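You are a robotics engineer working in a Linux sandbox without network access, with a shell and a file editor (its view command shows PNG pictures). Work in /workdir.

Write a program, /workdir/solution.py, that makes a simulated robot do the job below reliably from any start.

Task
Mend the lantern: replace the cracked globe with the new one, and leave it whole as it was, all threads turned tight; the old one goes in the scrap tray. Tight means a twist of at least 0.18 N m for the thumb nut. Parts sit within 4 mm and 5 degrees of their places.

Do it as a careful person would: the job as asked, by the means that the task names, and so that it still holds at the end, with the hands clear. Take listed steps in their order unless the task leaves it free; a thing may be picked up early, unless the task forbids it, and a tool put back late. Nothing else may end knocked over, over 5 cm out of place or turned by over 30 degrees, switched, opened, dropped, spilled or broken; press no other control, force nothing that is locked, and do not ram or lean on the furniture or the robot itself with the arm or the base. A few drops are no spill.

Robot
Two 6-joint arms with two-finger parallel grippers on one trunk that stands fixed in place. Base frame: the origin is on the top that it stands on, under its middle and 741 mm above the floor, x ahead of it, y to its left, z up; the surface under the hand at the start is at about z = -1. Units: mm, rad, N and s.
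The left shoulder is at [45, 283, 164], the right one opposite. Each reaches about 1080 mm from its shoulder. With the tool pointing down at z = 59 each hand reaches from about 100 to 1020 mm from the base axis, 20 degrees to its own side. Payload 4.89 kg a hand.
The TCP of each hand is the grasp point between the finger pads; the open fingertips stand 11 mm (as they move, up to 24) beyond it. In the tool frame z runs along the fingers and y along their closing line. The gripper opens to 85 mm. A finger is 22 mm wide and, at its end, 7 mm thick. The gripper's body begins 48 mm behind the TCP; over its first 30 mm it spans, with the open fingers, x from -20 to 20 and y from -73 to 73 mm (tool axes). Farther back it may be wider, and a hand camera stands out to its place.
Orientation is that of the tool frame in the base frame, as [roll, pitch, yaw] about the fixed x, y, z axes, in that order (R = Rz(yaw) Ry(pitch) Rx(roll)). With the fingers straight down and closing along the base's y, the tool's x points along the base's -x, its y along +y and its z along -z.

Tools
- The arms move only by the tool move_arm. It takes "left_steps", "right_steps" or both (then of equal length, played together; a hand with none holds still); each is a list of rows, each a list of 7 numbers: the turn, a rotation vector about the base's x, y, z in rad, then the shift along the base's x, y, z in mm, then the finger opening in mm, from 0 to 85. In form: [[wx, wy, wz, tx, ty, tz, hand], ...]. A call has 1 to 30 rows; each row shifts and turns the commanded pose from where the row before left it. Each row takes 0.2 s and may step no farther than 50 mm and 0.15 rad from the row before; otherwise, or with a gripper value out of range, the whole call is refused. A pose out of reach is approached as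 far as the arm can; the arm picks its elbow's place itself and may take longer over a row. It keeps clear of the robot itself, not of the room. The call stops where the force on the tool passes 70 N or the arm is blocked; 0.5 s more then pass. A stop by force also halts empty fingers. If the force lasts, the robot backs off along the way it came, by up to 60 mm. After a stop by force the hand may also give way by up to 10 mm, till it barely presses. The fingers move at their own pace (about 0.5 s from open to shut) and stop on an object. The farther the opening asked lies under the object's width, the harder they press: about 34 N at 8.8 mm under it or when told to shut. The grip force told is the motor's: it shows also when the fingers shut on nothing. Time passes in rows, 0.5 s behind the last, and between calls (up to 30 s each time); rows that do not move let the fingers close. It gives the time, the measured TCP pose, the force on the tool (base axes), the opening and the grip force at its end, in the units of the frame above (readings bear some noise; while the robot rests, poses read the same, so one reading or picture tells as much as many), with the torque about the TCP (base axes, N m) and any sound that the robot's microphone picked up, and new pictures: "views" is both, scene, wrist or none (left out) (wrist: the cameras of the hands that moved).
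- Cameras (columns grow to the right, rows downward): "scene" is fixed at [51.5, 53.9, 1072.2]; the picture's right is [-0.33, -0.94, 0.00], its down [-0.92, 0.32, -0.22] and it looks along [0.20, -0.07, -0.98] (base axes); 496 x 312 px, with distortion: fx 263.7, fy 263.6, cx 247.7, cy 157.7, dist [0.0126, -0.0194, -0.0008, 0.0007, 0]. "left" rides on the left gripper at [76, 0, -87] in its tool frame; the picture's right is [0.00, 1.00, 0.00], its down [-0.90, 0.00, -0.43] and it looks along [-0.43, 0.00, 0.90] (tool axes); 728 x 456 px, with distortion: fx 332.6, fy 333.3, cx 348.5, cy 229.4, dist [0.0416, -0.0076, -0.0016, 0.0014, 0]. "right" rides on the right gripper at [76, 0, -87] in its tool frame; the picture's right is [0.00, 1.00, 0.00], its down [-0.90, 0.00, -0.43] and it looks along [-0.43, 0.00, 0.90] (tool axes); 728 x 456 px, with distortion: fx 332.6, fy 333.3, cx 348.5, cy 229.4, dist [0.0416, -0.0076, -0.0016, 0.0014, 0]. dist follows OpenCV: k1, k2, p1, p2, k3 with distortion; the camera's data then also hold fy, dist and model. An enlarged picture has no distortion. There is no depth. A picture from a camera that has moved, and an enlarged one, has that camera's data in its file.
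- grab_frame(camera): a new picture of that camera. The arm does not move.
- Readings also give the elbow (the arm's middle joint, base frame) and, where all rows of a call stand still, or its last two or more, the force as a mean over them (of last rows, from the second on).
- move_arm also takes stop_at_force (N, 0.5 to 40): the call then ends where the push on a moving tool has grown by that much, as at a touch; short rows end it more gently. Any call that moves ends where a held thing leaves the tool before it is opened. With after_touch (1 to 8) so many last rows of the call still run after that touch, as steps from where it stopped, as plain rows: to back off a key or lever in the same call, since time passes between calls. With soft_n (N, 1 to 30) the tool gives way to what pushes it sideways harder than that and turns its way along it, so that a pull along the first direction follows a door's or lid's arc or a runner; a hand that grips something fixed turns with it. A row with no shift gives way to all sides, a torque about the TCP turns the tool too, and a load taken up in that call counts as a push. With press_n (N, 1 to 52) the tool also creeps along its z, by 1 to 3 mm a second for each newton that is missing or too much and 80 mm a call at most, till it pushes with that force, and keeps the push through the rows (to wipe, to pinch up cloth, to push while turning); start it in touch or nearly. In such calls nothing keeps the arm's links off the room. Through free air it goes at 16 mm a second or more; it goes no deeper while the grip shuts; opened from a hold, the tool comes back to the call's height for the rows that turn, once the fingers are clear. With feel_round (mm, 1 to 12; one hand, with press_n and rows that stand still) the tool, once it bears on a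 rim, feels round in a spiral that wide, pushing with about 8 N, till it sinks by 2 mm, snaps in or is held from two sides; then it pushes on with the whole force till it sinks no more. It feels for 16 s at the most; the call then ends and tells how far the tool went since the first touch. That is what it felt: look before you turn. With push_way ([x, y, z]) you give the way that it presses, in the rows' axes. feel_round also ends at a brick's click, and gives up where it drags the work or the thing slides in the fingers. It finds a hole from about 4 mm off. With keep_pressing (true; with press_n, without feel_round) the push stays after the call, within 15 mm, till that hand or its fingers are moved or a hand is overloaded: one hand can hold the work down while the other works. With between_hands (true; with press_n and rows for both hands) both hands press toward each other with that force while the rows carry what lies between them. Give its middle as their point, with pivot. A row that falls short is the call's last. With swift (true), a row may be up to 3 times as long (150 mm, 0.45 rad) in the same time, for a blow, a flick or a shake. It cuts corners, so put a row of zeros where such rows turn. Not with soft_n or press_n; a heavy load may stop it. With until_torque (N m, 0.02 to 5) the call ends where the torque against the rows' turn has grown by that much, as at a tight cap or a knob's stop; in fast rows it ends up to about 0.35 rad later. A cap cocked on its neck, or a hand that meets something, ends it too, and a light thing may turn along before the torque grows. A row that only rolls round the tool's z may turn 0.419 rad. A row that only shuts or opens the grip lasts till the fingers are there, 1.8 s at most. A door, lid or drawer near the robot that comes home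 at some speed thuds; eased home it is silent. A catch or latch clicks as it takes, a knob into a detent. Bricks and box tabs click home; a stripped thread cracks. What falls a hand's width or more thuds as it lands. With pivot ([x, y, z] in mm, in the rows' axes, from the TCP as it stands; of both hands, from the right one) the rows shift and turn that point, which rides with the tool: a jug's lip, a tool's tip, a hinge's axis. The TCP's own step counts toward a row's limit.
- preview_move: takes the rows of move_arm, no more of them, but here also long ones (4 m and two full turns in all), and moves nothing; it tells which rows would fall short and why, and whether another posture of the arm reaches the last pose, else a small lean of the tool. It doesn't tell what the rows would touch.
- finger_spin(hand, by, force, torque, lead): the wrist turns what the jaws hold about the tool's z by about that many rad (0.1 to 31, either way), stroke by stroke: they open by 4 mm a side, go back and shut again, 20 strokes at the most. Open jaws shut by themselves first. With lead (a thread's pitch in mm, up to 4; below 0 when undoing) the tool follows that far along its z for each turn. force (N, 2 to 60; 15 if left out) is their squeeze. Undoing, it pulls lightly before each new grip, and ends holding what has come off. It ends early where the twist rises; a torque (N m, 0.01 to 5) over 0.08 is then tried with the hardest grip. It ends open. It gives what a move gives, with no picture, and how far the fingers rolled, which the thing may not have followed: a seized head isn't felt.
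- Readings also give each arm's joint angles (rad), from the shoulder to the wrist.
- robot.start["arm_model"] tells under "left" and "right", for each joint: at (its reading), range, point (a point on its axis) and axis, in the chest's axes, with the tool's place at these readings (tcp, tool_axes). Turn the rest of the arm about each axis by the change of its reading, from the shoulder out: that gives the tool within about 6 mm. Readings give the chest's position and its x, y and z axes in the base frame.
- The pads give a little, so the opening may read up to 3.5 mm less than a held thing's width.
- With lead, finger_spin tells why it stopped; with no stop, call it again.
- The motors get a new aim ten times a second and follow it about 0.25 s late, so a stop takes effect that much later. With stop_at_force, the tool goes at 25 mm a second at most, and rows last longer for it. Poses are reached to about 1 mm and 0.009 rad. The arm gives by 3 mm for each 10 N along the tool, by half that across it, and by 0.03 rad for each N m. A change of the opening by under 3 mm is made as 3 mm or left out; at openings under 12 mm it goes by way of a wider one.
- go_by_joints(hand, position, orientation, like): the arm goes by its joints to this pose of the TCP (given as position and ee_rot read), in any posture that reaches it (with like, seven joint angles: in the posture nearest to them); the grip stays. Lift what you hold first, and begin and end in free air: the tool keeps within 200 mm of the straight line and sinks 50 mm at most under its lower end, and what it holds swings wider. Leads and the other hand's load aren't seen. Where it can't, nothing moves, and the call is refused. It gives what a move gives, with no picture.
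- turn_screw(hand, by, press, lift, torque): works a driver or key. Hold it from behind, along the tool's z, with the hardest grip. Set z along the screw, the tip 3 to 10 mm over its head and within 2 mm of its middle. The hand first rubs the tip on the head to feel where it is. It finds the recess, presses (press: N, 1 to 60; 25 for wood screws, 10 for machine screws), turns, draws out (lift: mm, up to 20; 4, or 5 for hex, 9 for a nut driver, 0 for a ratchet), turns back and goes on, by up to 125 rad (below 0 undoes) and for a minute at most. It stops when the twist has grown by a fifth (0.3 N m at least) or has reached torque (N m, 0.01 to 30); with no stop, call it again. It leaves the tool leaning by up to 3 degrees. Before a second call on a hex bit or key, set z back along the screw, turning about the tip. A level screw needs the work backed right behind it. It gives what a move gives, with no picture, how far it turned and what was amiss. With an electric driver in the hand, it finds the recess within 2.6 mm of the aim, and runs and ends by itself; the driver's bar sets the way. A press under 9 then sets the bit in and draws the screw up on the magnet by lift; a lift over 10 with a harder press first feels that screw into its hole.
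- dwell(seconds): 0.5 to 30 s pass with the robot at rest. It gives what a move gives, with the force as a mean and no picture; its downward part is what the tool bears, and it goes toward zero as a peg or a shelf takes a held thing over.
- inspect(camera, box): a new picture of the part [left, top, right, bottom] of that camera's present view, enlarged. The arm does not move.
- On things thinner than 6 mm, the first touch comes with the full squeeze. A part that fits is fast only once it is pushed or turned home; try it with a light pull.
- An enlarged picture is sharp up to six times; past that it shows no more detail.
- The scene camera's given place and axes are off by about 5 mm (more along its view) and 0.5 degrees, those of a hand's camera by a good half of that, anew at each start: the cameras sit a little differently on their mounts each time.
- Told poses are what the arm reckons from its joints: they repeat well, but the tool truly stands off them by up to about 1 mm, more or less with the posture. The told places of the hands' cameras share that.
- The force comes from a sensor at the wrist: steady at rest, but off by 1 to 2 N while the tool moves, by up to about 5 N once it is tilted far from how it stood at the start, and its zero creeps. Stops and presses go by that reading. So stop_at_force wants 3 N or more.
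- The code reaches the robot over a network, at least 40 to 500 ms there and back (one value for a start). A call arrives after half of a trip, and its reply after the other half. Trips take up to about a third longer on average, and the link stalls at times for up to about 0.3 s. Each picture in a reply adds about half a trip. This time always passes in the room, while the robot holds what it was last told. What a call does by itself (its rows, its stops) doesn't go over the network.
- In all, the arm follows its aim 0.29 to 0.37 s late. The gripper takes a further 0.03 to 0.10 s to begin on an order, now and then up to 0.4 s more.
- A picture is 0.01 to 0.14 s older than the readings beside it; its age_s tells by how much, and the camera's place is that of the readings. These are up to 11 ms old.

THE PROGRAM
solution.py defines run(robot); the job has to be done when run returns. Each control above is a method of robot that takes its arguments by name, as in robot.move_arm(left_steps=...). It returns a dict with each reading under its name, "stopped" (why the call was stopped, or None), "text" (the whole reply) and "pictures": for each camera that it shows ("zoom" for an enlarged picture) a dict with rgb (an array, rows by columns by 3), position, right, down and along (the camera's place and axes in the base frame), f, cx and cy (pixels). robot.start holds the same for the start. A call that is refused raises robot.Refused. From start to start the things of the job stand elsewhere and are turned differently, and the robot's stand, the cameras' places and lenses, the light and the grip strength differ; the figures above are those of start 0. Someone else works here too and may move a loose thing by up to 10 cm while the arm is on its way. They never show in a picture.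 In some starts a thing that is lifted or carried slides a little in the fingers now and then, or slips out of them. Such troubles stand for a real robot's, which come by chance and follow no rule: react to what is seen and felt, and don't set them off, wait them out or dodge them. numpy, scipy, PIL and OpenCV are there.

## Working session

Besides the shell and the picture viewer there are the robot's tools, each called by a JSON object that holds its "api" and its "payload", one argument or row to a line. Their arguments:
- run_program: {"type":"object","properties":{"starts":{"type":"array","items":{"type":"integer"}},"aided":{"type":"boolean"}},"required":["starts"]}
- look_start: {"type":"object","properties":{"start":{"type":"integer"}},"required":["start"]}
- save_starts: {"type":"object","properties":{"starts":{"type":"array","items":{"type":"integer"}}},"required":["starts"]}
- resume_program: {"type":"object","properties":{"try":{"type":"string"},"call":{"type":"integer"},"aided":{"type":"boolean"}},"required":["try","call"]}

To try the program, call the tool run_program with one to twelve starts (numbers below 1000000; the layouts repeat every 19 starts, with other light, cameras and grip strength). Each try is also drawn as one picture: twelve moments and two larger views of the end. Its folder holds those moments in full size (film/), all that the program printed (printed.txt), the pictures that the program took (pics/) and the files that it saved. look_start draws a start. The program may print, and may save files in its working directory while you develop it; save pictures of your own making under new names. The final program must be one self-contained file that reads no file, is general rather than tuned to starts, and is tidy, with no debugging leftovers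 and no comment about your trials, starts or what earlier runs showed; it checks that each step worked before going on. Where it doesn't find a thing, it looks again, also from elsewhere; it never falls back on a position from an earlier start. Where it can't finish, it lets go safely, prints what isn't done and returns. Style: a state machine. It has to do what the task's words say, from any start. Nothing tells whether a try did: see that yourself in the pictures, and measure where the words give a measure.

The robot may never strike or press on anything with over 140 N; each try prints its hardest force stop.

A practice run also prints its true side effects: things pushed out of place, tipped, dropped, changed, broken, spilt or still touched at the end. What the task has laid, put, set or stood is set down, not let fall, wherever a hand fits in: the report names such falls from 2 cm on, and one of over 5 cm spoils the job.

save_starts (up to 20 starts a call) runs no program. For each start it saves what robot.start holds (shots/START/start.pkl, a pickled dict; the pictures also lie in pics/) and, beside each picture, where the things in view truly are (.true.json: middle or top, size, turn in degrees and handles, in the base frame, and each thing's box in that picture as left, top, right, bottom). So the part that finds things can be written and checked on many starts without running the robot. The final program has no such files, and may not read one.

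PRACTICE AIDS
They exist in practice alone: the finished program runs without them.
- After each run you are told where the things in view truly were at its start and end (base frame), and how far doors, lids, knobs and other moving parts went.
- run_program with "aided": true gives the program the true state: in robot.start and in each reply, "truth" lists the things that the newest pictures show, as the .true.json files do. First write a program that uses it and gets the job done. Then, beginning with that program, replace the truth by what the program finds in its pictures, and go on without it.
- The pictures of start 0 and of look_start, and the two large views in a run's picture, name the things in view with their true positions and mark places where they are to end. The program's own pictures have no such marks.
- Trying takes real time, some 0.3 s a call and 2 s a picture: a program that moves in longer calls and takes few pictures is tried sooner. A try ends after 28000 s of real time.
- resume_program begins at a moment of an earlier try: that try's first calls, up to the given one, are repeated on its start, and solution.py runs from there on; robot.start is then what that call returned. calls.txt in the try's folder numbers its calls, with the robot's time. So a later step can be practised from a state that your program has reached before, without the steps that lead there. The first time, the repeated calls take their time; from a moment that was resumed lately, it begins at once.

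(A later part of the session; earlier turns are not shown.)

```bash
cd /workdir && wc -l main.py && sed -n 1,480p main.py
```

```text
1382 main.py
"""Mend the lantern: swap its cracked globe for the new one.

A state machine unscrews the thumb nut, sets nut and hood aside, stands the
cracked globe in the scrap tray, builds the lantern up again round the new globe
and turns the nut tight. One arm works at a time while the other rests aloft.
Things are found with the hand cameras. Units are mm, rad and N; the place of a
round thing is the middle of its foot.
"""
from collections import Counter, namedtuple
from enum import Enum, auto
from itertools import product

import cv2
import numpy as np
from scipy.ndimage import distance_transform_edt, gaussian_filter, maximum_filter
from scipy.optimize import least_squares
from scipy.spatial.transform import Rotation

# ---------------------------------------------------------------- the things

# rings: level circular edges (radii, height); patches: (colour, inner radius, outer radius, height).
Shape = namedtuple("Shape", "rings patches")
# A coloured rectangle whose length rises at `slope`, with its middle at `height`.
Panel = namedtuple("Panel", "colour width length slope height")
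# width: across the jaws; opening: of the jaws round it; grip: the TCP over its foot; seat: its foot over the table
# when it is on the lantern; topples: the leans at which it can come to rest, each with the cylinders that outline it
# then (radius, from, to; along its axis from its middle).
Part = namedtuple("Part", "name radius height width opening grip seat shape topples")

QUARTER = np.pi / 2
KNURL, NECK = (14, -2, 8), (6.5, -8, -2)
NUT = Part("thumb nut", 14, 16, 28, 44, 26.5, 189, Shape((((14.05, 3.25), 16),), (("warm", 6, 13, 16),)),
           ((0.675, (KNURL, (3.25, 8, 8))), (QUARTER, (KNURL, NECK)), (np.pi, (KNURL, NECK, (3.6, -8, -8)))))
HOOD = Part("hood", 50, 34, 42, 62, 40, 155, Shape((((50,), 1), ((19,), 34)), (("green", 25, 48, 5),)), ())
OLD_GLOBE = Part("cracked globe", 28.5, 75, 57, 85, 78.5, 80,
                 Shape((((28, 25.3), 75), ((28.3,), 0)), (("glass", 25, 29, 75),)), ((QUARTER, ((28.5, -37.5, 37.5),)),))
NEW_GLOBE = OLD_GLOBE._replace(name="new globe")
NECK_ON_TOP = Shape((((6.5,), 16), ((6.5,), 10)), ())
GLOBES = {OLD_GLOBE, NEW_GLOBE}
BURNER = Shape((((55.9,), 36), ((35.1, 31.8), 87.5)), (("green", 42, 54, 40),))
ROD_TIP = Shape((((2.1,), 203), ((3.0,), 201.5)), ())
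TRAY = Panel("red", 150, 120, 0, 22)
LEAFLET = Panel("white", 420, 298, 1.08, 133)

TRAY_FLOOR = 4
LANTERN_TOP = 205
PITCH = 1.0
THREAD = 6.0            # how much higher the nut stands once it is off its thread
TIGHT = 0.18            # N m

# ---------------------------------------------------------------- the robot

UP = np.array([0.0, 0.0, 1.0])
WORK_MIDDLE = np.array([300.0, 0.0, 0.0])
TRAVEL = 300            # height of the empty hand over the table, clear of everything
LOOKOUT = 420           # its height to search from
ROLL = 2.8              # usable roll of the wrist, to either side
STAND_OFF = 60          # the hand stands this far beyond a place to look past what it holds
UPPER_ARM, FOREARM, KNUCKLE = 425, 392, 100
ROBOT_POSTS = [(0, 0, 70, 130), (60, 420, 130, 110), (60, -420, 130, 110)]

# How a part is gripped: the hand's tilt, the part's lean toward the hand's yaw, or a lying part by its two ends.
Stance = namedtuple("Stance", "tilt lean by_ends", defaults=(0.0, 0.0, False))


class Setback(Exception):
    """A step went wrong, but the job can go on after a new look."""


class Slipped(Setback):
    """The held part has left the fingers."""


class Failure(Exception):
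    """The job cannot be finished."""


def wrap(angle):
    return (angle + np.pi) % (2 * np.pi) - np.pi


def ramp(value, low, high):
    return np.clip((value - low) / (high - low), 0, 1)


def apart(a, b):
    """The level distance between points."""
    return np.linalg.norm(np.asarray(a)[..., :2] - np.asarray(b)[..., :2], axis=-1)


def unit(vector):
    return vector / np.linalg.norm(vector, axis=-1, keepdims=True)


def ahead(yaw):
    return np.array([np.cos(yaw), np.sin(yaw), 0.0])


def pointing(yaw, tilt=0.0):
    """The tool pointing down, its camera looking toward `yaw` and its fingers raised that way by `tilt`."""
    return Rotation.from_euler("yz", [np.pi - tilt, yaw])


def leaning(yaw, lean):
    """The upright, leant by that angle toward `yaw`."""
    return np.cos(lean) * UP + np.sin(lean) * ahead(yaw)


def to_middle(part, lean):
    """From the place of a part that rests at that lean up to its middle."""
    return np.interp(lean, [0, QUARTER, np.pi], [part.height / 2, part.radius, part.height / 2]) * UP


def tip_reach(gap):
    """How far the fingertips stand beyond the TCP."""
    return np.interp(gap, [28, 42, 57, 70, 85], [24, 22.4, 19.8, 16.5, 11])


def grid(centre, half, step):
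    """The points of a level square grid, rows along x and columns along y."""
    i, j = np.mgrid[-half:half + 1, -half:half + 1] * step
    return np.stack([i, j, 0 * i], axis=-1) + centre


# ---------------------------------------------------------------- seeing

class View:
    """An undistorted picture of a hand camera, with the fingers and their load masked out."""

    def __init__(self, picture, tcp, tool, gap, mount):
        self.rgb = picture["rgb"].astype(np.float32)
        self.tool = tool
        self.lens = np.array([[picture["f"], 0, picture["cx"]], [0, picture["f"], picture["cy"]], [0, 0, 1]])
        self.told_origin = np.array(picture["position"])
        self.told_axes = np.array([picture[axis] for axis in ("right", "down", "along")])
        self.remount(mount)
        self.valid = np.ones(self.rgb.shape[:2], np.float32)
        y, z = gap / 2, tip_reach(gap)
        pad = [(y - 0.5, z), (y + 8, z), (y + 8, z - 40), (y - 0.5, z - 40)]
        link = [(y + 12, z - 20), (y + 32, z - 52), (y + 32, -60), (12, -60), (y + 4, z - 38)]
        for outline in (pad, link):
            for side in (-1, 1):
                self.hide(tcp + np.array([(x, side * b, c) for x in (-12, 12) for b, c in outline]) @ tool.T)

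    def remount(self, mount):
        """Correct the camera's told place by a shift and a turn in the tool's axes."""
        self.origin = self.told_origin + self.tool @ mount[:3]
        self.matrix = self.lens @ self.told_axes @ Rotation.from_rotvec(-self.tool @ mount[3:]).as_matrix()

    def hide(self, corners):
        cv2.fillConvexPoly(self.valid, cv2.convexHull(self.project(corners).astype(np.int32)), 0)

    def hide_round(self, place, outline):
        """Mask out a round thing, given as circles (radius, height) over its place."""
        round_about = np.array([ahead(angle) for angle in np.arange(0, 6.2, 0.3)])
        self.hide(np.vstack([place + radius * round_about + height * UP for radius, height in outline]))

    def project(self, points):
        scaled = (points - self.origin) @ self.matrix.T
        return scaled[..., :2] / np.maximum(scaled[..., 2:], 1)

    def shows(self, points):
        col, row = np.clip(self.project(points) + 1.5, 0, np.add(self.valid.shape[::-1], 1)).astype(int).T
        return np.pad(self.valid, 1)[row, col] > 0

    def on_plane(self, pixel, z):
        ray = np.linalg.solve(self.matrix, [*pixel, 1])
        return self.origin + ray * (z - self.origin[2]) / ray[2]

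    def plan(self, centre, half, step):
        """The colours and their validity at the points of grid(centre, half, step)."""
        corner = centre - [half * step, half * step, 0] - self.origin
        warp = self.matrix @ np.column_stack([(0, step, 0), (step, 0, 0), corner])
        pixels = step * self.lens[0, 0] / np.linalg.norm(centre - self.origin)
        rgb = cv2.GaussianBlur(self.rgb, (0, 0), 0.4 * pixels) if pixels > 1 else self.rgb
        flags = cv2.INTER_LINEAR | cv2.WARP_INVERSE_MAP
        return [cv2.warpPerspective(image, warp, (2 * half + 1,) * 2, flags=flags) for image in (rgb, self.valid)]


def colour(rgb, name):
    """How far each pixel is of that colour, from 0 to 1."""
    r, g, b = np.moveaxis(np.log(rgb + 8), -1, 0)
    if name == "green":
        return ramp(g - r, 0.05, 0.25) * ramp(g - b, -0.1, 0.05)
    if name == "warm":
        return ramp(r - g, -0.12, -0.04)
    if name == "red":
        return ramp(r - 2 * g + b, 0.25, 0.45) * ramp(r - g, 0.2, 0.4)
    if name == "white":
        return ramp(np.abs(r - b), 0.3, 0.15) * ramp(g, 4.7, 5.0)
    if name == "glass":
        return ramp(np.abs(r - b), 0.42, 0.25) * ramp(g, 4.3, 4.7)
    return ramp(r - b, 0.2, 0.3) * ramp(np.abs(r - 2 * g + b), 0.35, 0.25)      # wood


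def edges(rgb, valid):
    """Thin edges as complex numbers: their clearness up to 1, at twice the angle of their normal."""
    gx, gy = np.gradient(cv2.GaussianBlur(np.log(rgb + 25), (0, 0), 0.9), axis=(0, 1))
    field = ((gx + 1j * gy) ** 2).mean(axis=2)
    power, normal = np.abs(field), np.angle(field) / 2
    rows, cols = np.indices(power.shape, np.float32)
    crest = cv2.erode(valid, np.ones((3, 3))) > 0.9
    for way in (-1, 1):
        crest &= power >= cv2.remap(power, cols + way * np.sin(normal), rows + way * np.cos(normal), cv2.INTER_LINEAR)
    return crest * field / (power + 0.012 ** 2)


def match(view, shape, centre, half, step):
    """How well the shape fits, from 0 to 1, at each point of grid(centre, half, step)."""
    def layer(radius, height):
        rim = int(radius / step) + 4
        i, j = np.mgrid[-rim:rim + 1, -rim:rim + 1]
        return *view.plan(centre + height * UP, half + rim, step), (i + 1j * j) * step

    def gather(image, kernel):
        rim = len(kernel) // 2
        return cv2.filter2D(image.astype(np.float32), -1, kernel.astype(np.float32))[rim:-rim, rim:-rim]

    scores = []
    for radii, height in shape.rings:
        rgb, valid, spoke = layer(max(radii), height)
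        field = edges(rgb, valid)
        for radius in radii:
            ring = np.exp(-0.6 * ((np.abs(spoke) - radius) / step) ** 2 + 2j * np.angle(spoke))
            scores.append((gather(field.real, ring.real) + gather(field.imag, ring.imag)) * step / (2 * np.pi * radius))
    score = np.mean(scores, axis=0)
    for name, inner, outer, height in shape.patches:
        rgb, valid, spoke = layer(outer, height)
        band = (np.abs(spoke) >= inner) & (np.abs(spoke) <= outer)
        share = gather(colour(rgb, name) * valid, band) / (gather(valid, band) + 1)
        score *= 0.3 + 0.7 * ramp(share, 0.05, 0.5)
    return score


def best_match(views, shape, centre, reach, step, shun=()):
    """The likeliest place within reach of centre and outside the circles to shun, and its score."""
    half = int(reach / step)
    maps = [match(view, shape, centre, half, step) for view in views]
    score = maps[0] if len(maps) == 1 else np.mean([maximum_filter(one, 5) for one in maps], axis=0)
    places = grid(centre, half, step)
    for middle, radius in shun:
        score[apart(places, middle) < radius] = 0
    best = np.unravel_index(score.argmax(), score.shape)
    return places[best], float(score[best])


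def fit(view, rings, guess, slack):
    """Refine a place, its height free by about `slack`; also the share of the rings that edges bear out."""
    step, rays, owner, circles = 0.25, [], [], []
    for radii, height in rings:
        middle, half = guess + height * UP, int((max(radii) + 3) / step)
        field = edges(*view.plan(middle, half, step))
        i, j = np.nonzero(np.abs(field) > 0.3)
        spoke = (i - half + 1j * (j - half)) * step
        radial = np.cos(np.angle(field[i, j]) - 2 * np.angle(spoke)) > 0.5
        for radius in radii:
            near = spoke[radial & (np.abs(np.abs(spoke) - radius) < 2.5)]
            rays += list(np.c_[near.real, near.imag, 0 * near.real] + middle - view.origin)
            owner += [len(circles)] * len(near)
            circles.append((radius, height))
    if len(rays) < 20:
        return guess, 0.0
    rays, owner = np.array(rays), np.array(owner)
    radii, heights = np.array(circles)[owner].T

    def spokes(place):
        hits = view.origin + rays * ((place[2] + heights - view.origin[2]) / rays[:, 2])[:, None] - place
        return hits[:, 0] + 1j * hits[:, 1]

    def misses(place):
        return np.abs(spokes(place)) - radii

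    shift = np.zeros(3)
    for width in (1.0, 0.7, 0.5, 0.4, 0.4):
        weight = np.exp(-0.25 * (misses(guess + shift) / width) ** 2) / np.sqrt(radii)
        shift = least_squares(lambda s: np.r_[weight * misses(guess + s), 0.5 * s[2] / slack], shift, method="lm").x
    place = guess + shift
    close = np.abs(misses(place)) < 0.6
    sectors = np.angle(spokes(place), deg=True) // 10
    return place, len(set(zip(owner[close], sectors[close]))) / (36 * len(circles))


def locate(view, shape, guess, reach, rises=(0,), slack=0.3, step=1.0, least=0.25):
    """The exact place of the shape near the guess, at one of these heights over it, or None."""
    tries = [best_match([view], shape, guess + rise * UP, reach, step) for rise in rises]
    place, score = max(tries, key=lambda found: found[1])
    place, support = fit(view, shape.rings, place, slack)
    return place if score > least and support > 0.4 else None


def outline(cylinder, middles, axis, eye):
    """The two sides and the two ends of a cylinder's outline as seen from the eye, for each of the middles."""
    radius, first, last = cylinder
    across = radius * unit(np.cross(axis, eye - middles))[:, None]
    arc = np.linspace(0, np.pi, 5 + int(min(radius, 16) / 2))[:, None]
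    for way, along in ((-1, first), (1, last)):
        end = middles[:, None] + along * axis
        bulge = np.cross(axis, across) * np.sign(way * (eye - end) @ axis)[..., None]
        yield end + np.cos(arc) * across + np.sin(arc) * bulge
        if abs(axis[2]) < 0.9:
            yield middles[:, None] + way * across + np.linspace(first, last, 1 + int(2 * (last - first) ** 0.5))[:, None] * axis


def outline_match(view, cylinders, middles, axes, tolerance):
    """How well the cylinders' outlines fit, from 0 to about 1, for each of the axes at each of the middles."""
    scale = min(1.5 * np.linalg.norm(middles.mean(axis=0) - view.origin) / view.lens[0, 0] / tolerance, 1)
    field = edges(*(cv2.resize(image, None, None, scale, scale, cv2.INTER_AREA) for image in (view.rgb, view.valid)))
    field = np.pad(3.5 * gaussian_filter(field, 1.5), 1)

    def along(line):
        pixels = (view.project(line) + 0.5) * scale
        col, row = np.clip((pixels[:, 1:] + pixels[:, :-1]) / 2 + 1, 0, np.subtract(field.shape[::-1], 1)).astype(int).T
        run, fall = np.diff(pixels, axis=1).T
        return (field[row, col] * np.exp(2j * np.arctan2(fall, run))).real

    return np.array([np.vstack([along(line) for cylinder in cylinders
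                                for line in outline(cylinder, middles, axis, view.origin)]).mean(axis=0) for axis in axes])


def find_toppled(view, part, centre, reach):
    """The likeliest way that the part lies toppled within reach of centre: the score, place, lean and yaw."""
    found = []
    for lean, cylinders in part.topples:
        middle, yaw, span, step, swing = centre + to_middle(part, lean), 0.0, reach, part.radius / 6, np.pi
        for count in (28, 11, 11):
            middles = grid(middle, int(span / step), step).reshape(-1, 3)
            middles = middles[view.shows(middles) | (apart(middles, middle) < step)]
            yaws = yaw + np.linspace(-swing, swing, count if lean < np.pi else 1)
            axes = [leaning(turn, lean) for turn in yaws]
            scores = outline_match(view, cylinders, middles, axes, max(step / 2, 0.2 + 0.03 * part.radius))
            i, j = np.unravel_index(scores.argmax(), scores.shape)
            middle, yaw, span, step, swing = middles[j], yaws[i], 1.5 * step, step / 2.5, 2.5 * swing / count
        found.append((scores.max(), middle - to_middle(part, lean), lean, yaw))
    return max(found, key=lambda one: one[0], default=(0.0, centre, 0.0, 0.0))


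def find_loose(view, part, guess, reach):
    """The place, lean and yaw of a loose part near the guess, or None."""
    place = locate(view, part.shape, guess, reach, least=0.5)
    if place is not None and not (part is NUT and best_match([view], NECK_ON_TOP, place, 1.5, 0.5)[1] > 0.15):
        return place, 0.0, 0.0
    score, *pose = find_toppled(view, part, guess, reach)
    return pose if score > 0.56 else None


def is_sooty(view, place):
    """Whether the globe that stands there is the old one, whose wall is much darker than its rim."""
    toward = np.arctan2(*(view.origin - place)[1::-1])
    arc = np.array([ahead(toward + turn) for turn in np.linspace(-0.7, 0.7, 15)])
    pixels = view.project(place + np.array([28.5 * arc + 50 * UP, 26.7 * arc + 75 * UP]))
    wall, rim = np.median(cv2.remap(view.rgb[..., 2], pixels.astype(np.float32), None, cv2.INTER_LINEAR), axis=1)
    return wall < 0.42 * rim


def find_panel(views, panel, centre, reach):
    """The place and the yaw of the panel within reach of centre, or None."""
    u, v = (axis.ravel() for axis in np.meshgrid(np.linspace(-1, 1, 7), np.linspace(-1, 1, 7)))
    rim = np.maximum(np.abs(u), np.abs(v)) == 1
    weight = np.r_[np.full(len(u), 1 / len(u)), np.full(rim.sum(), -1 / rim.sum())]
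    masks = [np.pad(cv2.GaussianBlur((colour(view.rgb, panel.colour) - 0.4) * view.valid, (0, 0), 2), 1) for view in views]
    x, y, yaw = centre[0], centre[1], 0.0
    for span, step, swing, notch, margin in ((reach, 16, QUARTER, 0.1, 10), (20, 2, 0.16, 0.02, 4)):
        along, across = (np.r_[w * (size / 2 - margin), w[rim] * (size / 2 + margin)]
                         for w, size in ((u, panel.length), (v, panel.width)))
        flat, z = along * np.cos(panel.slope) + 1j * across, centre[2] + panel.height + along * np.sin(panel.slope)
        shifts = np.arange(-span, span + 1, step)
        places = (x + shifts[:, None] + 1j * (y + shifts)).ravel()
        found = []
        for turn in yaw + np.arange(-swing, swing, notch):
            level = places[:, None] + flat * np.exp(1j * turn)
            points = np.stack(np.broadcast_arrays(level.real, level.imag, z), axis=-1)
            scores = 0
            for view, mask in zip(views, masks):
                col, row = np.clip(view.project(points) + 1.5, 0, np.array(mask.shape[::-1]) - 1).astype(int).T
                scores = scores + weight @ mask[row, col] / len(views)
            best = scores.argmax()
            found.append((scores[best], places[best].real, places[best].imag, turn))
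        score, x, y, yaw = max(found)
    return (np.array([x, y, centre[2]]), yaw) if score > 0.2 else None


def solve_mount(views, lantern):
    """A camera's error on its mount, from views all round the whole lantern; its place; the misfit."""
    shape = lantern_shape([OLD_GLOBE, HOOD, NUT])
    guesses = [best_match([view], shape, lantern, 16, 1.0)[0] for view in views]
    spread = np.array([3, 3, 3, 0.005, 0.005, 0.005])
    unknown = np.zeros(8)

    def misses(values):
        for view in views:
            view.remount(values[:6] * spread)
        return np.ravel([(view.on_plane(pixel, z) - lantern)[:2] - values[6:] for view, pixel, z in sightings])

    for _ in range(3):
        sightings = [(view, view.project(fit(view, [ring], guess, 10)[0] + ring[1] * UP), lantern[2] + ring[1])
                     for view, guess in zip(views, guesses) for ring in shape.rings]
        unknown = least_squares(lambda values: np.r_[misses(values) / 0.15, values[:6]], unknown, loss="soft_l1").x
        misfit = np.percentile(np.abs(misses(unknown)), 90)
        guesses = [lantern + [*unknown[6:], 0]] * len(views)
    return unknown[:6] * spread, guesses[0], misfit


def lantern_shape(stack):
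    """What shows of the lantern from above with these parts on it."""
    def seated(features, part):
        return tuple((*feature[:-1], feature[-1] + part.seat) for feature in features)

    if HOOD not in stack:
        return BURNER
    rings = seated(HOOD.shape.rings, HOOD)
    if NUT in stack:
        rings = rings[:1] + seated(NUT.shape.rings, NUT)
    return Shape(rings, seated(HOOD.shape.patches, HOOD))


# ---------------------------------------------------------------- moving

class Arm:
    """One arm with its gripper and camera. A pose is a point, a yaw and a tilt, as in pointing()."""

    def __init__(self, robot, side):
        self.robot, self.side, self.reply = robot, side, robot.start
        model = robot.start["arm_model"][side]
        self.base = np.add(robot.start["chest position"], model["point"][0])
        self.sidestep = np.subtract(model["tcp"], model["point"][0]) @ model["axis"][1]
        self.rest_point = np.array([215, np.copysign(310, self.base[1]), 660])
        self.aim = self.point, self.facing      # the commanded pose, as far as it is known
        self.opening = 85.0
        self.load = None            # the part between the fingers
        self.width = None           # the gap at which they hold it
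        self.hold = None            # its foot, from the TCP in the tool's axes
        self.turned = Counter()     # how far it has turned each part about the upright
        self.mount = np.zeros(6)
        self.calibrated = False
        self.eye = robot.start["pictures"][side]
        self.eye_point = (self.eye["position"] - self.point) @ self.axes
        self.eye_axes = np.array([self.eye[axis] for axis in ("right", "down", "along")]) @ self.axes

    def read(self, name):
        return np.array(self.reply[f"{self.side}_{name}"], float)

    @property
    def point(self):
        return self.read("position")

    @property
    def facing(self):
        return Rotation.from_euler("xyz", self.read("ee_rot"))

    @property
    def axes(self):
        return self.facing.as_matrix()

    @property
    def yaw(self):
        heading = self.heading(self.point)
        return heading + wrap(np.arctan2(-self.axes[0, 1], self.axes[1, 1]) - heading)

    @property
    def tilt(self):
        return np.arctan2(-self.axes[2, 0], -self.axes[2, 2])

    @property
    def load_place(self):
        return self.point + self.axes @ self.hold

    def heading(self, point):
        """The tool's yaw at that point with the wrist in the middle of its roll."""
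        x, y = (point - self.base)[:2]
        return np.arctan2(y, x) - np.arcsin(np.clip(self.sidestep / np.hypot(x, y), -1, 1))

    def rows(self, poses, stride, sweep=0.13):
        """Steps on straight lines from the present pose through these."""
        rows, last, facing = [], np.r_[self.aim[0], self.yaw, self.tilt], self.aim[1]
        for pose in map(np.hstack, poses):
            change = pose - last
            count = 1 + int(max(np.linalg.norm(change[:3]) / stride, np.linalg.norm(change[3:]) / sweep))
            for between in np.linspace(last, pose, count + 1)[1:]:
                turn = pointing(*between[3:]) * facing.inv()
                rows.append(np.r_[turn.as_rotvec(), change[:3] / count])
```

```bash
cd /workdir && sed -n 480,930p main.py
```

```text
                rows.append(np.r_[turn.as_rotvec(), change[:3] / count])
                facing = turn * facing
            last = pose
        return rows

    def steps(self, rows):
        return {f"{self.side}_steps": [[*map(float, row), float(self.opening)] for row in rows]}

    def reaches(self, *poses):
        reply = self.robot.preview_move(**self.steps(self.rows(poses, stride=120, sweep=0.7)))
        return f"{self.side} hand would fall short" not in reply

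    def play(self, rows, **guards):
        """Run the rows; true if something stopped them."""
        for first in range(0, len(rows), 30):
            batch, yaw = rows[first:first + 30], self.yaw
            self.reply = self.robot.move_arm(**self.steps(batch), **guards)
            self.follow_aim(batch, reset=self.reply["stopped"] or "press_n" in guards)
            self.turned[self.load] += self.yaw - yaw
            if self.load and self.read("finger_gap") < self.width - 6:
                lost, self.load, self.opening = self.load, None, 85
                raise Slipped(f"the {lost.name} slipped out of the fingers")
            if self.reply["stopped"]:
                return True
        return False

    def follow_aim(self, rows, reset):
        """The rows move the commanded pose; readings scatter round it, so they correct it only by degrees."""
        point, facing = self.aim
        for row in rows:
            point, facing = point + row[3:], Rotation.from_rotvec(row[:3]) * facing
        shift, turn = self.point - point, (self.facing * facing.inv()).as_rotvec()
        lost = reset or np.linalg.norm(shift) > 5 or np.linalg.norm(turn) > 0.05
        trust = 1.0 if lost else 0.0 if self.load else 0.3
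        self.aim = point + trust * shift, Rotation.from_rotvec(trust * turn) * facing

    def go(self, point, yaw=None, tilt=0.0):
        """Move through free air."""
        yaw = self.yaw if yaw is None else yaw
        for _ in range(2):
            if self.play(self.rows([(point, yaw, tilt)], stride=30 if self.load else 45) + [np.zeros(6)]):
                raise Setback(f"the {self.side} arm was stopped on its way")
            if np.linalg.norm(self.point - point) < 5 and (pointing(yaw, tilt).inv() * self.facing).magnitude() < 0.05:
                return
        raise Setback(f"the {self.side} arm fell short of its aim")

    def rise_to(self, z):
        rise = z - self.point[2]
        if rise > 5 and self.shift(rise, count=int(rise / 30) + 1):
            raise Setback(f"the {self.side} arm was stopped on its way up")

    def feel_down(self, z, force=4):
        """Sink to that height, the last stretch slowly; true if the hand met something first."""
        depth = max(self.point[2] - z, 0.1)
        rows = []
        for stretch, stride in ((max(depth - 30, 0), 25), (min(depth, 30), 2)):
            count = int(np.ceil(stretch / stride))
            rows += [np.r_[0, 0, 0, 0, 0, -stretch / count] for _ in range(count)]
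        return self.play(rows, stop_at_force=force)

    def shift(self, rise, count=1, **guards):
        return self.play([np.r_[0, 0, 0, 0, 0, rise / count]] * count, **guards)

    def roll(self, angle, sweep=0.4, rise=0.0, **guards):
        count = int(np.ceil(abs(angle) / sweep)) or 1
        return self.play([np.r_[0, 0, angle, 0, 0, rise] / count] * count, **guards)

    def open(self, opening):
        self.opening, self.load = opening, None
        self.play([np.zeros(6)])

    def take(self, part, place, width):
        """Shut the fingers on the part that rests there; true if they hold it."""
        self.open(0)
        if abs(self.read("finger_gap") - width) > 4.5:
            self.open(part.opening)
            return False
        self.load, self.width, self.hold = part, width, (place - self.point) @ self.axes * [1, 0, 1]
        return True

    def look(self, centre=None, radius=None):
        """A picture of the ball round centre, or of all that the camera sees."""
        size = np.array(self.eye["rgb"].shape[1::-1])
        middle, half = size / 2, size / 2
        if centre is not None:
            x, y, z = self.eye_axes @ ((centre - self.point) @ self.axes - self.eye_point)
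            half = half * np.clip(self.eye["f"] * radius / z / half[1], 1 / 6, 1)
            middle = np.clip(self.eye["f"] * np.array([x, y]) / z + [self.eye["cx"], self.eye["cy"]], half, size - half)
        box = [int(edge) for edge in (*(middle - half), *(middle + half))]
        picture = self.robot.inspect(camera=self.side, box=box)["pictures"]["zoom"]
        return View(picture, self.point, self.axes, self.read("finger_gap"), self.mount)

    def look_past_load(self, centre, radius):
        view = self.look(centre, radius)
        if self.load:
            view.hide_round(self.load_place, [(self.load.radius + 1, 0), (self.load.width / 2 + 1, self.load.height)])
        return view

    def look_between_fingers(self, part, place):
        return self.look(place + 0.7 * part.height * UP, part.radius + 18)

    def check_hold(self):
        """See where the load sits in the fingers now, in case it has slid."""
        view = self.look_between_fingers(self.load, self.load_place)
        place = locate(view, self.load.shape, self.load_place, 7, range(-12, 7, 2), slack=5)
        if place is not None:
            self.hold = (place - self.point) @ self.axes

    def balls(self, point, yaw, tilt, opening):
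        """Balls (x, y, z, radius) that enclose the hand, its camera, the wrist and the forearm in that pose."""
        y, z = opening / 2, tip_reach(opening)
        finger = [(-6, y + 4, z - 5, 6), (6, y + 4, z - 5, 6), (0, y + 8, z - 25, 13), (0, y + 14, -30, 20)]
        body = [(0, 0, -80, 42), (0, 0, -135, 45), (76, 0, -100, 34), (0, 0, -190, 45), (0, 0, -242, 55)]
        local = np.array(finger + [(a, -b, c, r) for a, b, c, r in finger] + body)
        facing = pointing(yaw, tilt)
        hand = point + facing.apply(local[:, :3])
        sideways = ahead(self.heading(hand[-1]) + QUARTER)
        knuckle = hand[-1] + KNUCKLE * unit(np.cross(sideways, facing.apply(UP)))
        wrist = knuckle - self.sidestep * sideways
        span = np.linalg.norm(self.base - wrist)
        bend = np.arccos(np.clip((span ** 2 + FOREARM ** 2 - UPPER_ARM ** 2) / (2 * span * FOREARM), -1, 1))
        to_elbow = Rotation.from_rotvec(bend * sideways).apply(unit(self.base - wrist))
        arm = np.vstack([np.linspace(knuckle, wrist, 3), np.linspace(wrist, wrist + FOREARM * to_elbow, 8)])
        return np.vstack([np.c_[hand, local[:, 3]], np.c_[arm, np.full(len(arm), 60)]])


def righting(lean):
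    """The stance from which the hand turns a toppled part up, by a quarter turn at most."""
    return Stance(-0.6 * min(lean, QUARTER), lean)


def grip_width(part, stance):
    return part.height if stance.by_ends else part.width


def grip_point(part, place, yaw, stance):
    """Where the TCP has to be to grip the part at that place."""
    lean, height = stance.lean, part.grip - tip_reach(part.width)
    if stance.by_ends:
        lean, height = 0, 2 * part.radius - 22
    elif lean == np.pi:
        lean, height = 0, 1.3
    elif lean:
        height = min(height, part.height / 2)
    slant = np.sin(stance.tilt + lean)
    tips = place + to_middle(part, lean) + (height + 11 * abs(slant) - part.height / 2) * leaning(yaw, lean)
    tips += 9 * slant * abs(slant) * leaning(yaw, lean + QUARTER)
    return tips - pointing(yaw, stance.tilt).apply(tip_reach(grip_width(part, stance)) * UP)


# ---------------------------------------------------------------- the bench

class Bench:
    """What is known of the table and of the things on it."""

    CELL, CELLS = 5, 110

    def __init__(self):
        self.level = -5.0           # height of the table top
        self.lantern = None
        self.stack = [OLD_GLOBE, HOOD, NUT]
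        self.nut_rise = 0.0         # of the nut over its seat
        self.loose = {}             # places of the parts that are off the lantern
        self.leans = {}             # how far they lean, and toward which yaw
        self.fallen = {}            # offsets from their seats of parts that have dropped onto the lantern
        self.tray = self.leaflet = None
        self.bare = np.zeros((2 * self.CELLS + 1,) * 2, bool)

    def over(self, place, height=0.0):
        return np.array([place[0], place[1], self.level + height])

    def seat(self, part):
        return self.over(self.lantern, part.seat + (self.nut_rise if part is NUT else 0))

    def place(self, part):
        return self.seat(part) + self.fallen.get(part, 0) if part in self.stack else self.loose[part]

    def lean(self, part):
        return self.leans.get(part, (0.0, 0.0))

    def put_on_lantern(self, part):
        self.stack.append(part)
        del self.loose[part]

    def take_off_lantern(self, part, place):
        self.loose[part] = place
        self.fallen.pop(part, None)
        if part in self.stack:
            self.stack.remove(part)

    def in_tray(self, place, margin):
        middle, yaw = self.tray
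        along, across = (abs((place - middle) @ ahead(way)) for way in (yaw, yaw + np.pi / 2))
        return along < TRAY.length / 2 - margin and across < TRAY.width / 2 - margin

    def tray_spots(self):
        middle, yaw = self.tray
        return [self.over(middle + along * ahead(yaw) + across * ahead(yaw + np.pi / 2), TRAY_FLOOR)
                for along, across in ((0, 0), *product((-28, 28), (-14, 14)))]

    def note_bare_wood(self, view):
        rgb, valid = view.plan(self.over(WORK_MIDDLE), self.CELLS, self.CELL)
        self.bare |= cv2.blur(colour(rgb, "wood") * valid, (3, 3)) > 0.5

    def note_blocked(self, place):
        self.bare[apart(grid(WORK_MIDDLE, self.CELLS, self.CELL), place) < 30] = False

    def posts(self, without):
        """All that stands on the table but that part, as upright cylinders (x, y, radius, height)."""
        posts = [(*self.lantern[:2], 57, 70), (*self.lantern[:2], 38, 90), (*self.lantern[:2], 4, LANTERN_TOP)]
        for part in (*self.stack, *self.loose):
            if part is not without:
                x, y, z = self.place(part)
                posts += [(x, y, part.radius, z - self.level + 12), (x, y, part.width / 2, z - self.level + part.height)]
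        middle, yaw = self.tray
        for u in np.linspace(-1, 1, 11):
            for a, b in ((u, -1), (u, 1), (-1, u), (1, u)):
                x, y, _ = middle + a * (TRAY.length / 2 - 3) * ahead(yaw) + b * (TRAY.width / 2 - 3) * ahead(yaw + np.pi / 2)
                posts.append((x, y, 7, 30))
        if self.leaflet:
            middle, yaw = self.leaflet
            for a in range(-65, 125, 15):
                for b in range(-210, 211, 20):
                    x, y, _ = middle + a * ahead(yaw) + b * ahead(yaw + np.pi / 2)
                    posts.append((x, y, 14, min(LEAFLET.height + a * np.tan(LEAFLET.slope), 2 * LEAFLET.height)))
        return np.array(posts)

    def hide_known(self, view, without):
        """Mask all the other things out of the view."""
        for x, y, radius, height in self.posts(without):
            if apart((x, y), view.origin) < 500:
                view.hide_round(self.over((x, y)), [(radius, 0), (radius, height)])

    def clearance(self, balls, without):
        """The least gap between the balls and the things on the table."""
        posts = self.posts(without)
        beside = np.maximum(apart(balls[:, None], posts) - posts[:, 2], 0)
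        above = np.maximum(balls[:, 2:3] - self.level - posts[:, 3], 0)
        bulky = balls[balls[:, 3] > 15]
        return min((np.hypot(beside, above) - balls[:, 3:]).min(), (bulky[:, 2] - self.level - bulky[:, 3]).min())

    def highest_between(self, start, end, part):
        """The height of the tallest thing that the part passes over on a straight way."""
        posts = self.posts(part)
        near = apart(np.linspace(start, end, 40)[:, None], posts).min(axis=0) < posts[:, 2] + part.radius + 15
        return posts[near, 3].max(initial=0)

    def free_spots(self, part, arms):
        """Places on bare wood to set the part down within reach of these arms, the roomiest first."""
        spots = grid(self.over(WORK_MIDDLE), self.CELLS, self.CELL)[::3, ::3].reshape(-1, 3)
        room = distance_transform_edt(self.bare)[::3, ::3].ravel() * self.CELL
        for x, y, radius, height in (*self.posts(part), *ROBOT_POSTS):
            room = np.minimum(room, apart(spots, (x, y)) - radius - 0.3 * height)
        room -= part.radius
        merit = np.minimum(room, 60) - 0.1 * apart(spots, self.lantern)
        for arm in arms:
            other_shoulder = (arm.base[0], -0.67 * arm.base[1])
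            merit -= np.maximum(310 - apart(spots, arm.base), 0) + np.maximum(240 - apart(spots, other_shoulder), 0)
            merit -= 3 * np.maximum(apart(spots, arm.base) - 770, 0)
        merit[(room < 0) | (spots[:, 0] < 110)] = -np.inf
        for _ in range(16):
            if np.isfinite(merit.max()):
                spot = spots[merit.argmax()]
                merit[apart(spots, spot) < 40] = -np.inf
                yield spot


# ---------------------------------------------------------------- the job

class State(Enum):
    SURVEY = auto()
    CALIBRATE = auto()
    DECIDE = auto()
    APPROACH = auto()
    GRASP = auto()
    UNSCREW = auto()
    LIFT = auto()
    TURN_UP = auto()
    CARRY = auto()
    SET_DOWN = auto()
    FIT = auto()
    LET_GO = auto()
    SCREW = auto()
    TIGHTEN = auto()
    SEARCH = auto()
    RECOVER = auto()
    INSPECT = auto()
    DONE = auto()


class Goal(Enum):
    TABLE = auto()
    TRAY = auto()
    LANTERN = auto()


class Job:
    """The state machine. Each state is the method of its name, which returns the next state."""

    PATIENCE = 10               # how often a state may be entered for one part

    def __init__(self, robot):
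        self.robot = robot
        self.arms = [Arm(robot, "left"), Arm(robot, "right")]
        self.arm = None             # the arm that is not at rest
        self.bench = Bench()
        self.part = self.goal = None
        self.target = None          # where the carried part is to stand
        self.yaw, self.stance = 0.0, Stance()       # of the hand at the place where it works
        self.nut_threaded, self.nut_tight, self.set_in_tray = True, False, False

    def run(self):
        state, visits = State.SURVEY, Counter()
        try:
            while state is not State.DONE:
                visits[state, self.part] += 1
                if visits[state, self.part] > self.PATIENCE:
                    raise Failure(f"the step '{state.name.lower()}' keeps failing")
                try:
                    state = getattr(self, state.name.lower())()
                except (Setback, self.robot.Refused) as setback:
                    print(f"Setback: {setback}.")
                    if isinstance(setback, Slipped) and self.part in self.bench.loose:
                        self.bench.loose[self.part] = self.bench.over(self.arm.point)
                    state = State.RECOVER
        except Failure as failure:
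            self.give_up(failure)

    # ---- states

    def survey(self):
        """Find the lantern, the tray, the leaflet and the new globe, from more places if need be."""
        bench, views = self.bench, []
        self.rest()
        for arm in self.arms:
            arm.go(arm.rest_point, 0, -0.1)
            views.append(arm.look())
        middle = bench.over(WORK_MIDDLE)
        for x, y, yaw in ((290, 0, 0), (340, -100, -1.2), (340, 140, 1.0)):
            self.arm.go(np.array([x, y, 510]), yaw, -0.2)
            views.append(self.arm.look())
            bench.lantern, score = best_match(views[-3:], lantern_shape(bench.stack), middle, 500, 2.0)
            bench.tray = find_panel(views, TRAY, middle, 450)
            if score > 0.35 and bench.tray:
                break
        if not bench.tray:
            raise Failure("the scrap tray was not found")
        bench.leaflet = find_panel(views, LEAFLET, middle, 450)
        bench.loose[NEW_GLOBE] = best_match(views, NEW_GLOBE.shape, middle, 500, 2.0, [(bench.lantern, 80)])[0]
        for view in views:
            bench.note_bare_wood(view)
        return State.CALIBRATE

    def calibrate(self):
        """Feel the lantern's height, and learn from views all round it how each camera sits on its hand."""
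        bench = self.bench
        for arm in self.arms:
            if arm.calibrated:
                continue
            self.engage(arm)
            heading = arm.heading(bench.lantern)
            if not arm.reaches((bench.over(bench.lantern, TRAVEL), heading, 0), (bench.seat(NUT), heading, 0)):
                continue
            arm.go(bench.over(bench.lantern, TRAVEL + 30), heading)
            view = arm.look(bench.seat(HOOD), 160)
            bench.lantern, score = best_match([view], lantern_shape(bench.stack), bench.over(bench.lantern), 120, 2.0)
            if score < 0.3:
                raise Setback("the lantern is not where it seemed to be")
            if not any(other.calibrated for other in self.arms):
                self.feel_level()
            views = []
            for height, roll, beyond in ((245, 0, 0), (245, -2.4, 0), (320, -2.4, STAND_OFF), (320, -0.8, 0),
                                         (320, 0.8, STAND_OFF), (320, 2.4, 0), (245, 2.4, 0)):
                pose = bench.over(bench.lantern, height) + beyond * ahead(heading + roll), heading + roll, 0
                if arm.reaches(pose):
                    arm.go(*pose)
                    views.append(arm.look(bench.over(bench.lantern, 170), 65))
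            mount, bench.lantern, misfit = solve_mount(views, bench.over(bench.lantern))
            if misfit > 0.7:
                raise Setback("the views of the lantern do not agree")
            arm.mount, arm.calibrated = mount, True
        if not any(arm.calibrated for arm in self.arms):
            raise Setback("no hand reaches the lantern")
        return State.DECIDE

    def decide(self):
        """Choose the next part and where it goes."""
        stack = self.bench.stack
        if OLD_GLOBE in stack or self.bench.fallen:
            self.part = stack[-1]
            self.goal = Goal.TRAY if self.part is OLD_GLOBE else Goal.TABLE
        elif not self.scrapped():
            self.part, self.goal = OLD_GLOBE, Goal.TRAY
        elif not self.nut_tight:
            self.part, self.goal = (NEW_GLOBE, HOOD, NUT, NUT)[len(stack)], Goal.LANTERN
        else:
            return State.INSPECT
        return State.APPROACH

    def approach(self):
        """Bring a suitable hand over the part and see that it is still there."""
        bench, part = self.bench, self.part
        expected, (lean, toward) = bench.place(part), bench.lean(part)
        if not self.plan_grasp():
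            print(f"No hand gets at the {part.name} where it seems to be.")
            return State.SEARCH
        self.arm.opening = 85
        self.hover(expected)
        if part not in bench.stack:
            if not self.sight_part(part, expected, 40):
                return State.SEARCH
        elif not self.sight_lantern():
            self.find_lantern()
            return State.DECIDE
        swing = wrap(2 * (bench.lean(part)[1] - toward)) / 2
        self.yaw += swing
        as_planned = apart(bench.place(part), expected) < 12 and bench.lean(part)[0] == lean and abs(swing) < 0.15
        return State.GRASP if as_planned else State.DECIDE

    def grasp(self):
        """Lower the open fingers round the part, centre them on it and shut them."""
        arm, bench, part, tilt = self.arm, self.bench, self.part, self.stance.tilt
        point = grip_point(part, bench.place(part), self.yaw, self.stance)
        arm.opening = part.opening
        if tilt:
            arm.go(bench.over(point, TRAVEL), self.yaw, tilt)
        arm.go(np.r_[point[:2], max(point[2] + 40, bench.level + 115)], self.yaw, tilt)
        if arm.feel_down(point[2], force=6):
            raise Setback(f"the hand met something on the way down to the {part.name}")
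        self.grip(bench.place(part))
        if part is NUT and part in bench.stack:
            if self.goal is Goal.LANTERN:
                return State.SCREW
            if self.nut_threaded:
                return State.UNSCREW
        return State.LIFT

    def unscrew(self):
        """Turn the nut back, stroke by stroke, until a light pull takes it along."""
        arm, bench = self.arm, self.bench
        for _ in range(14):
            stroke = arm.heading(arm.point) + ROLL - arm.yaw
            if bench.nut_rise < 0.5:
                # Bearing down keeps the lantern from turning while the nut breaks loose.
                arm.shift(-2)
                arm.roll(0.8, sweep=0.06)
                arm.roll(stroke - 0.8, rise=PITCH * stroke / (2 * np.pi))
                arm.shift(2)
            else:
                arm.roll(stroke, rise=PITCH * stroke / (2 * np.pi))
```

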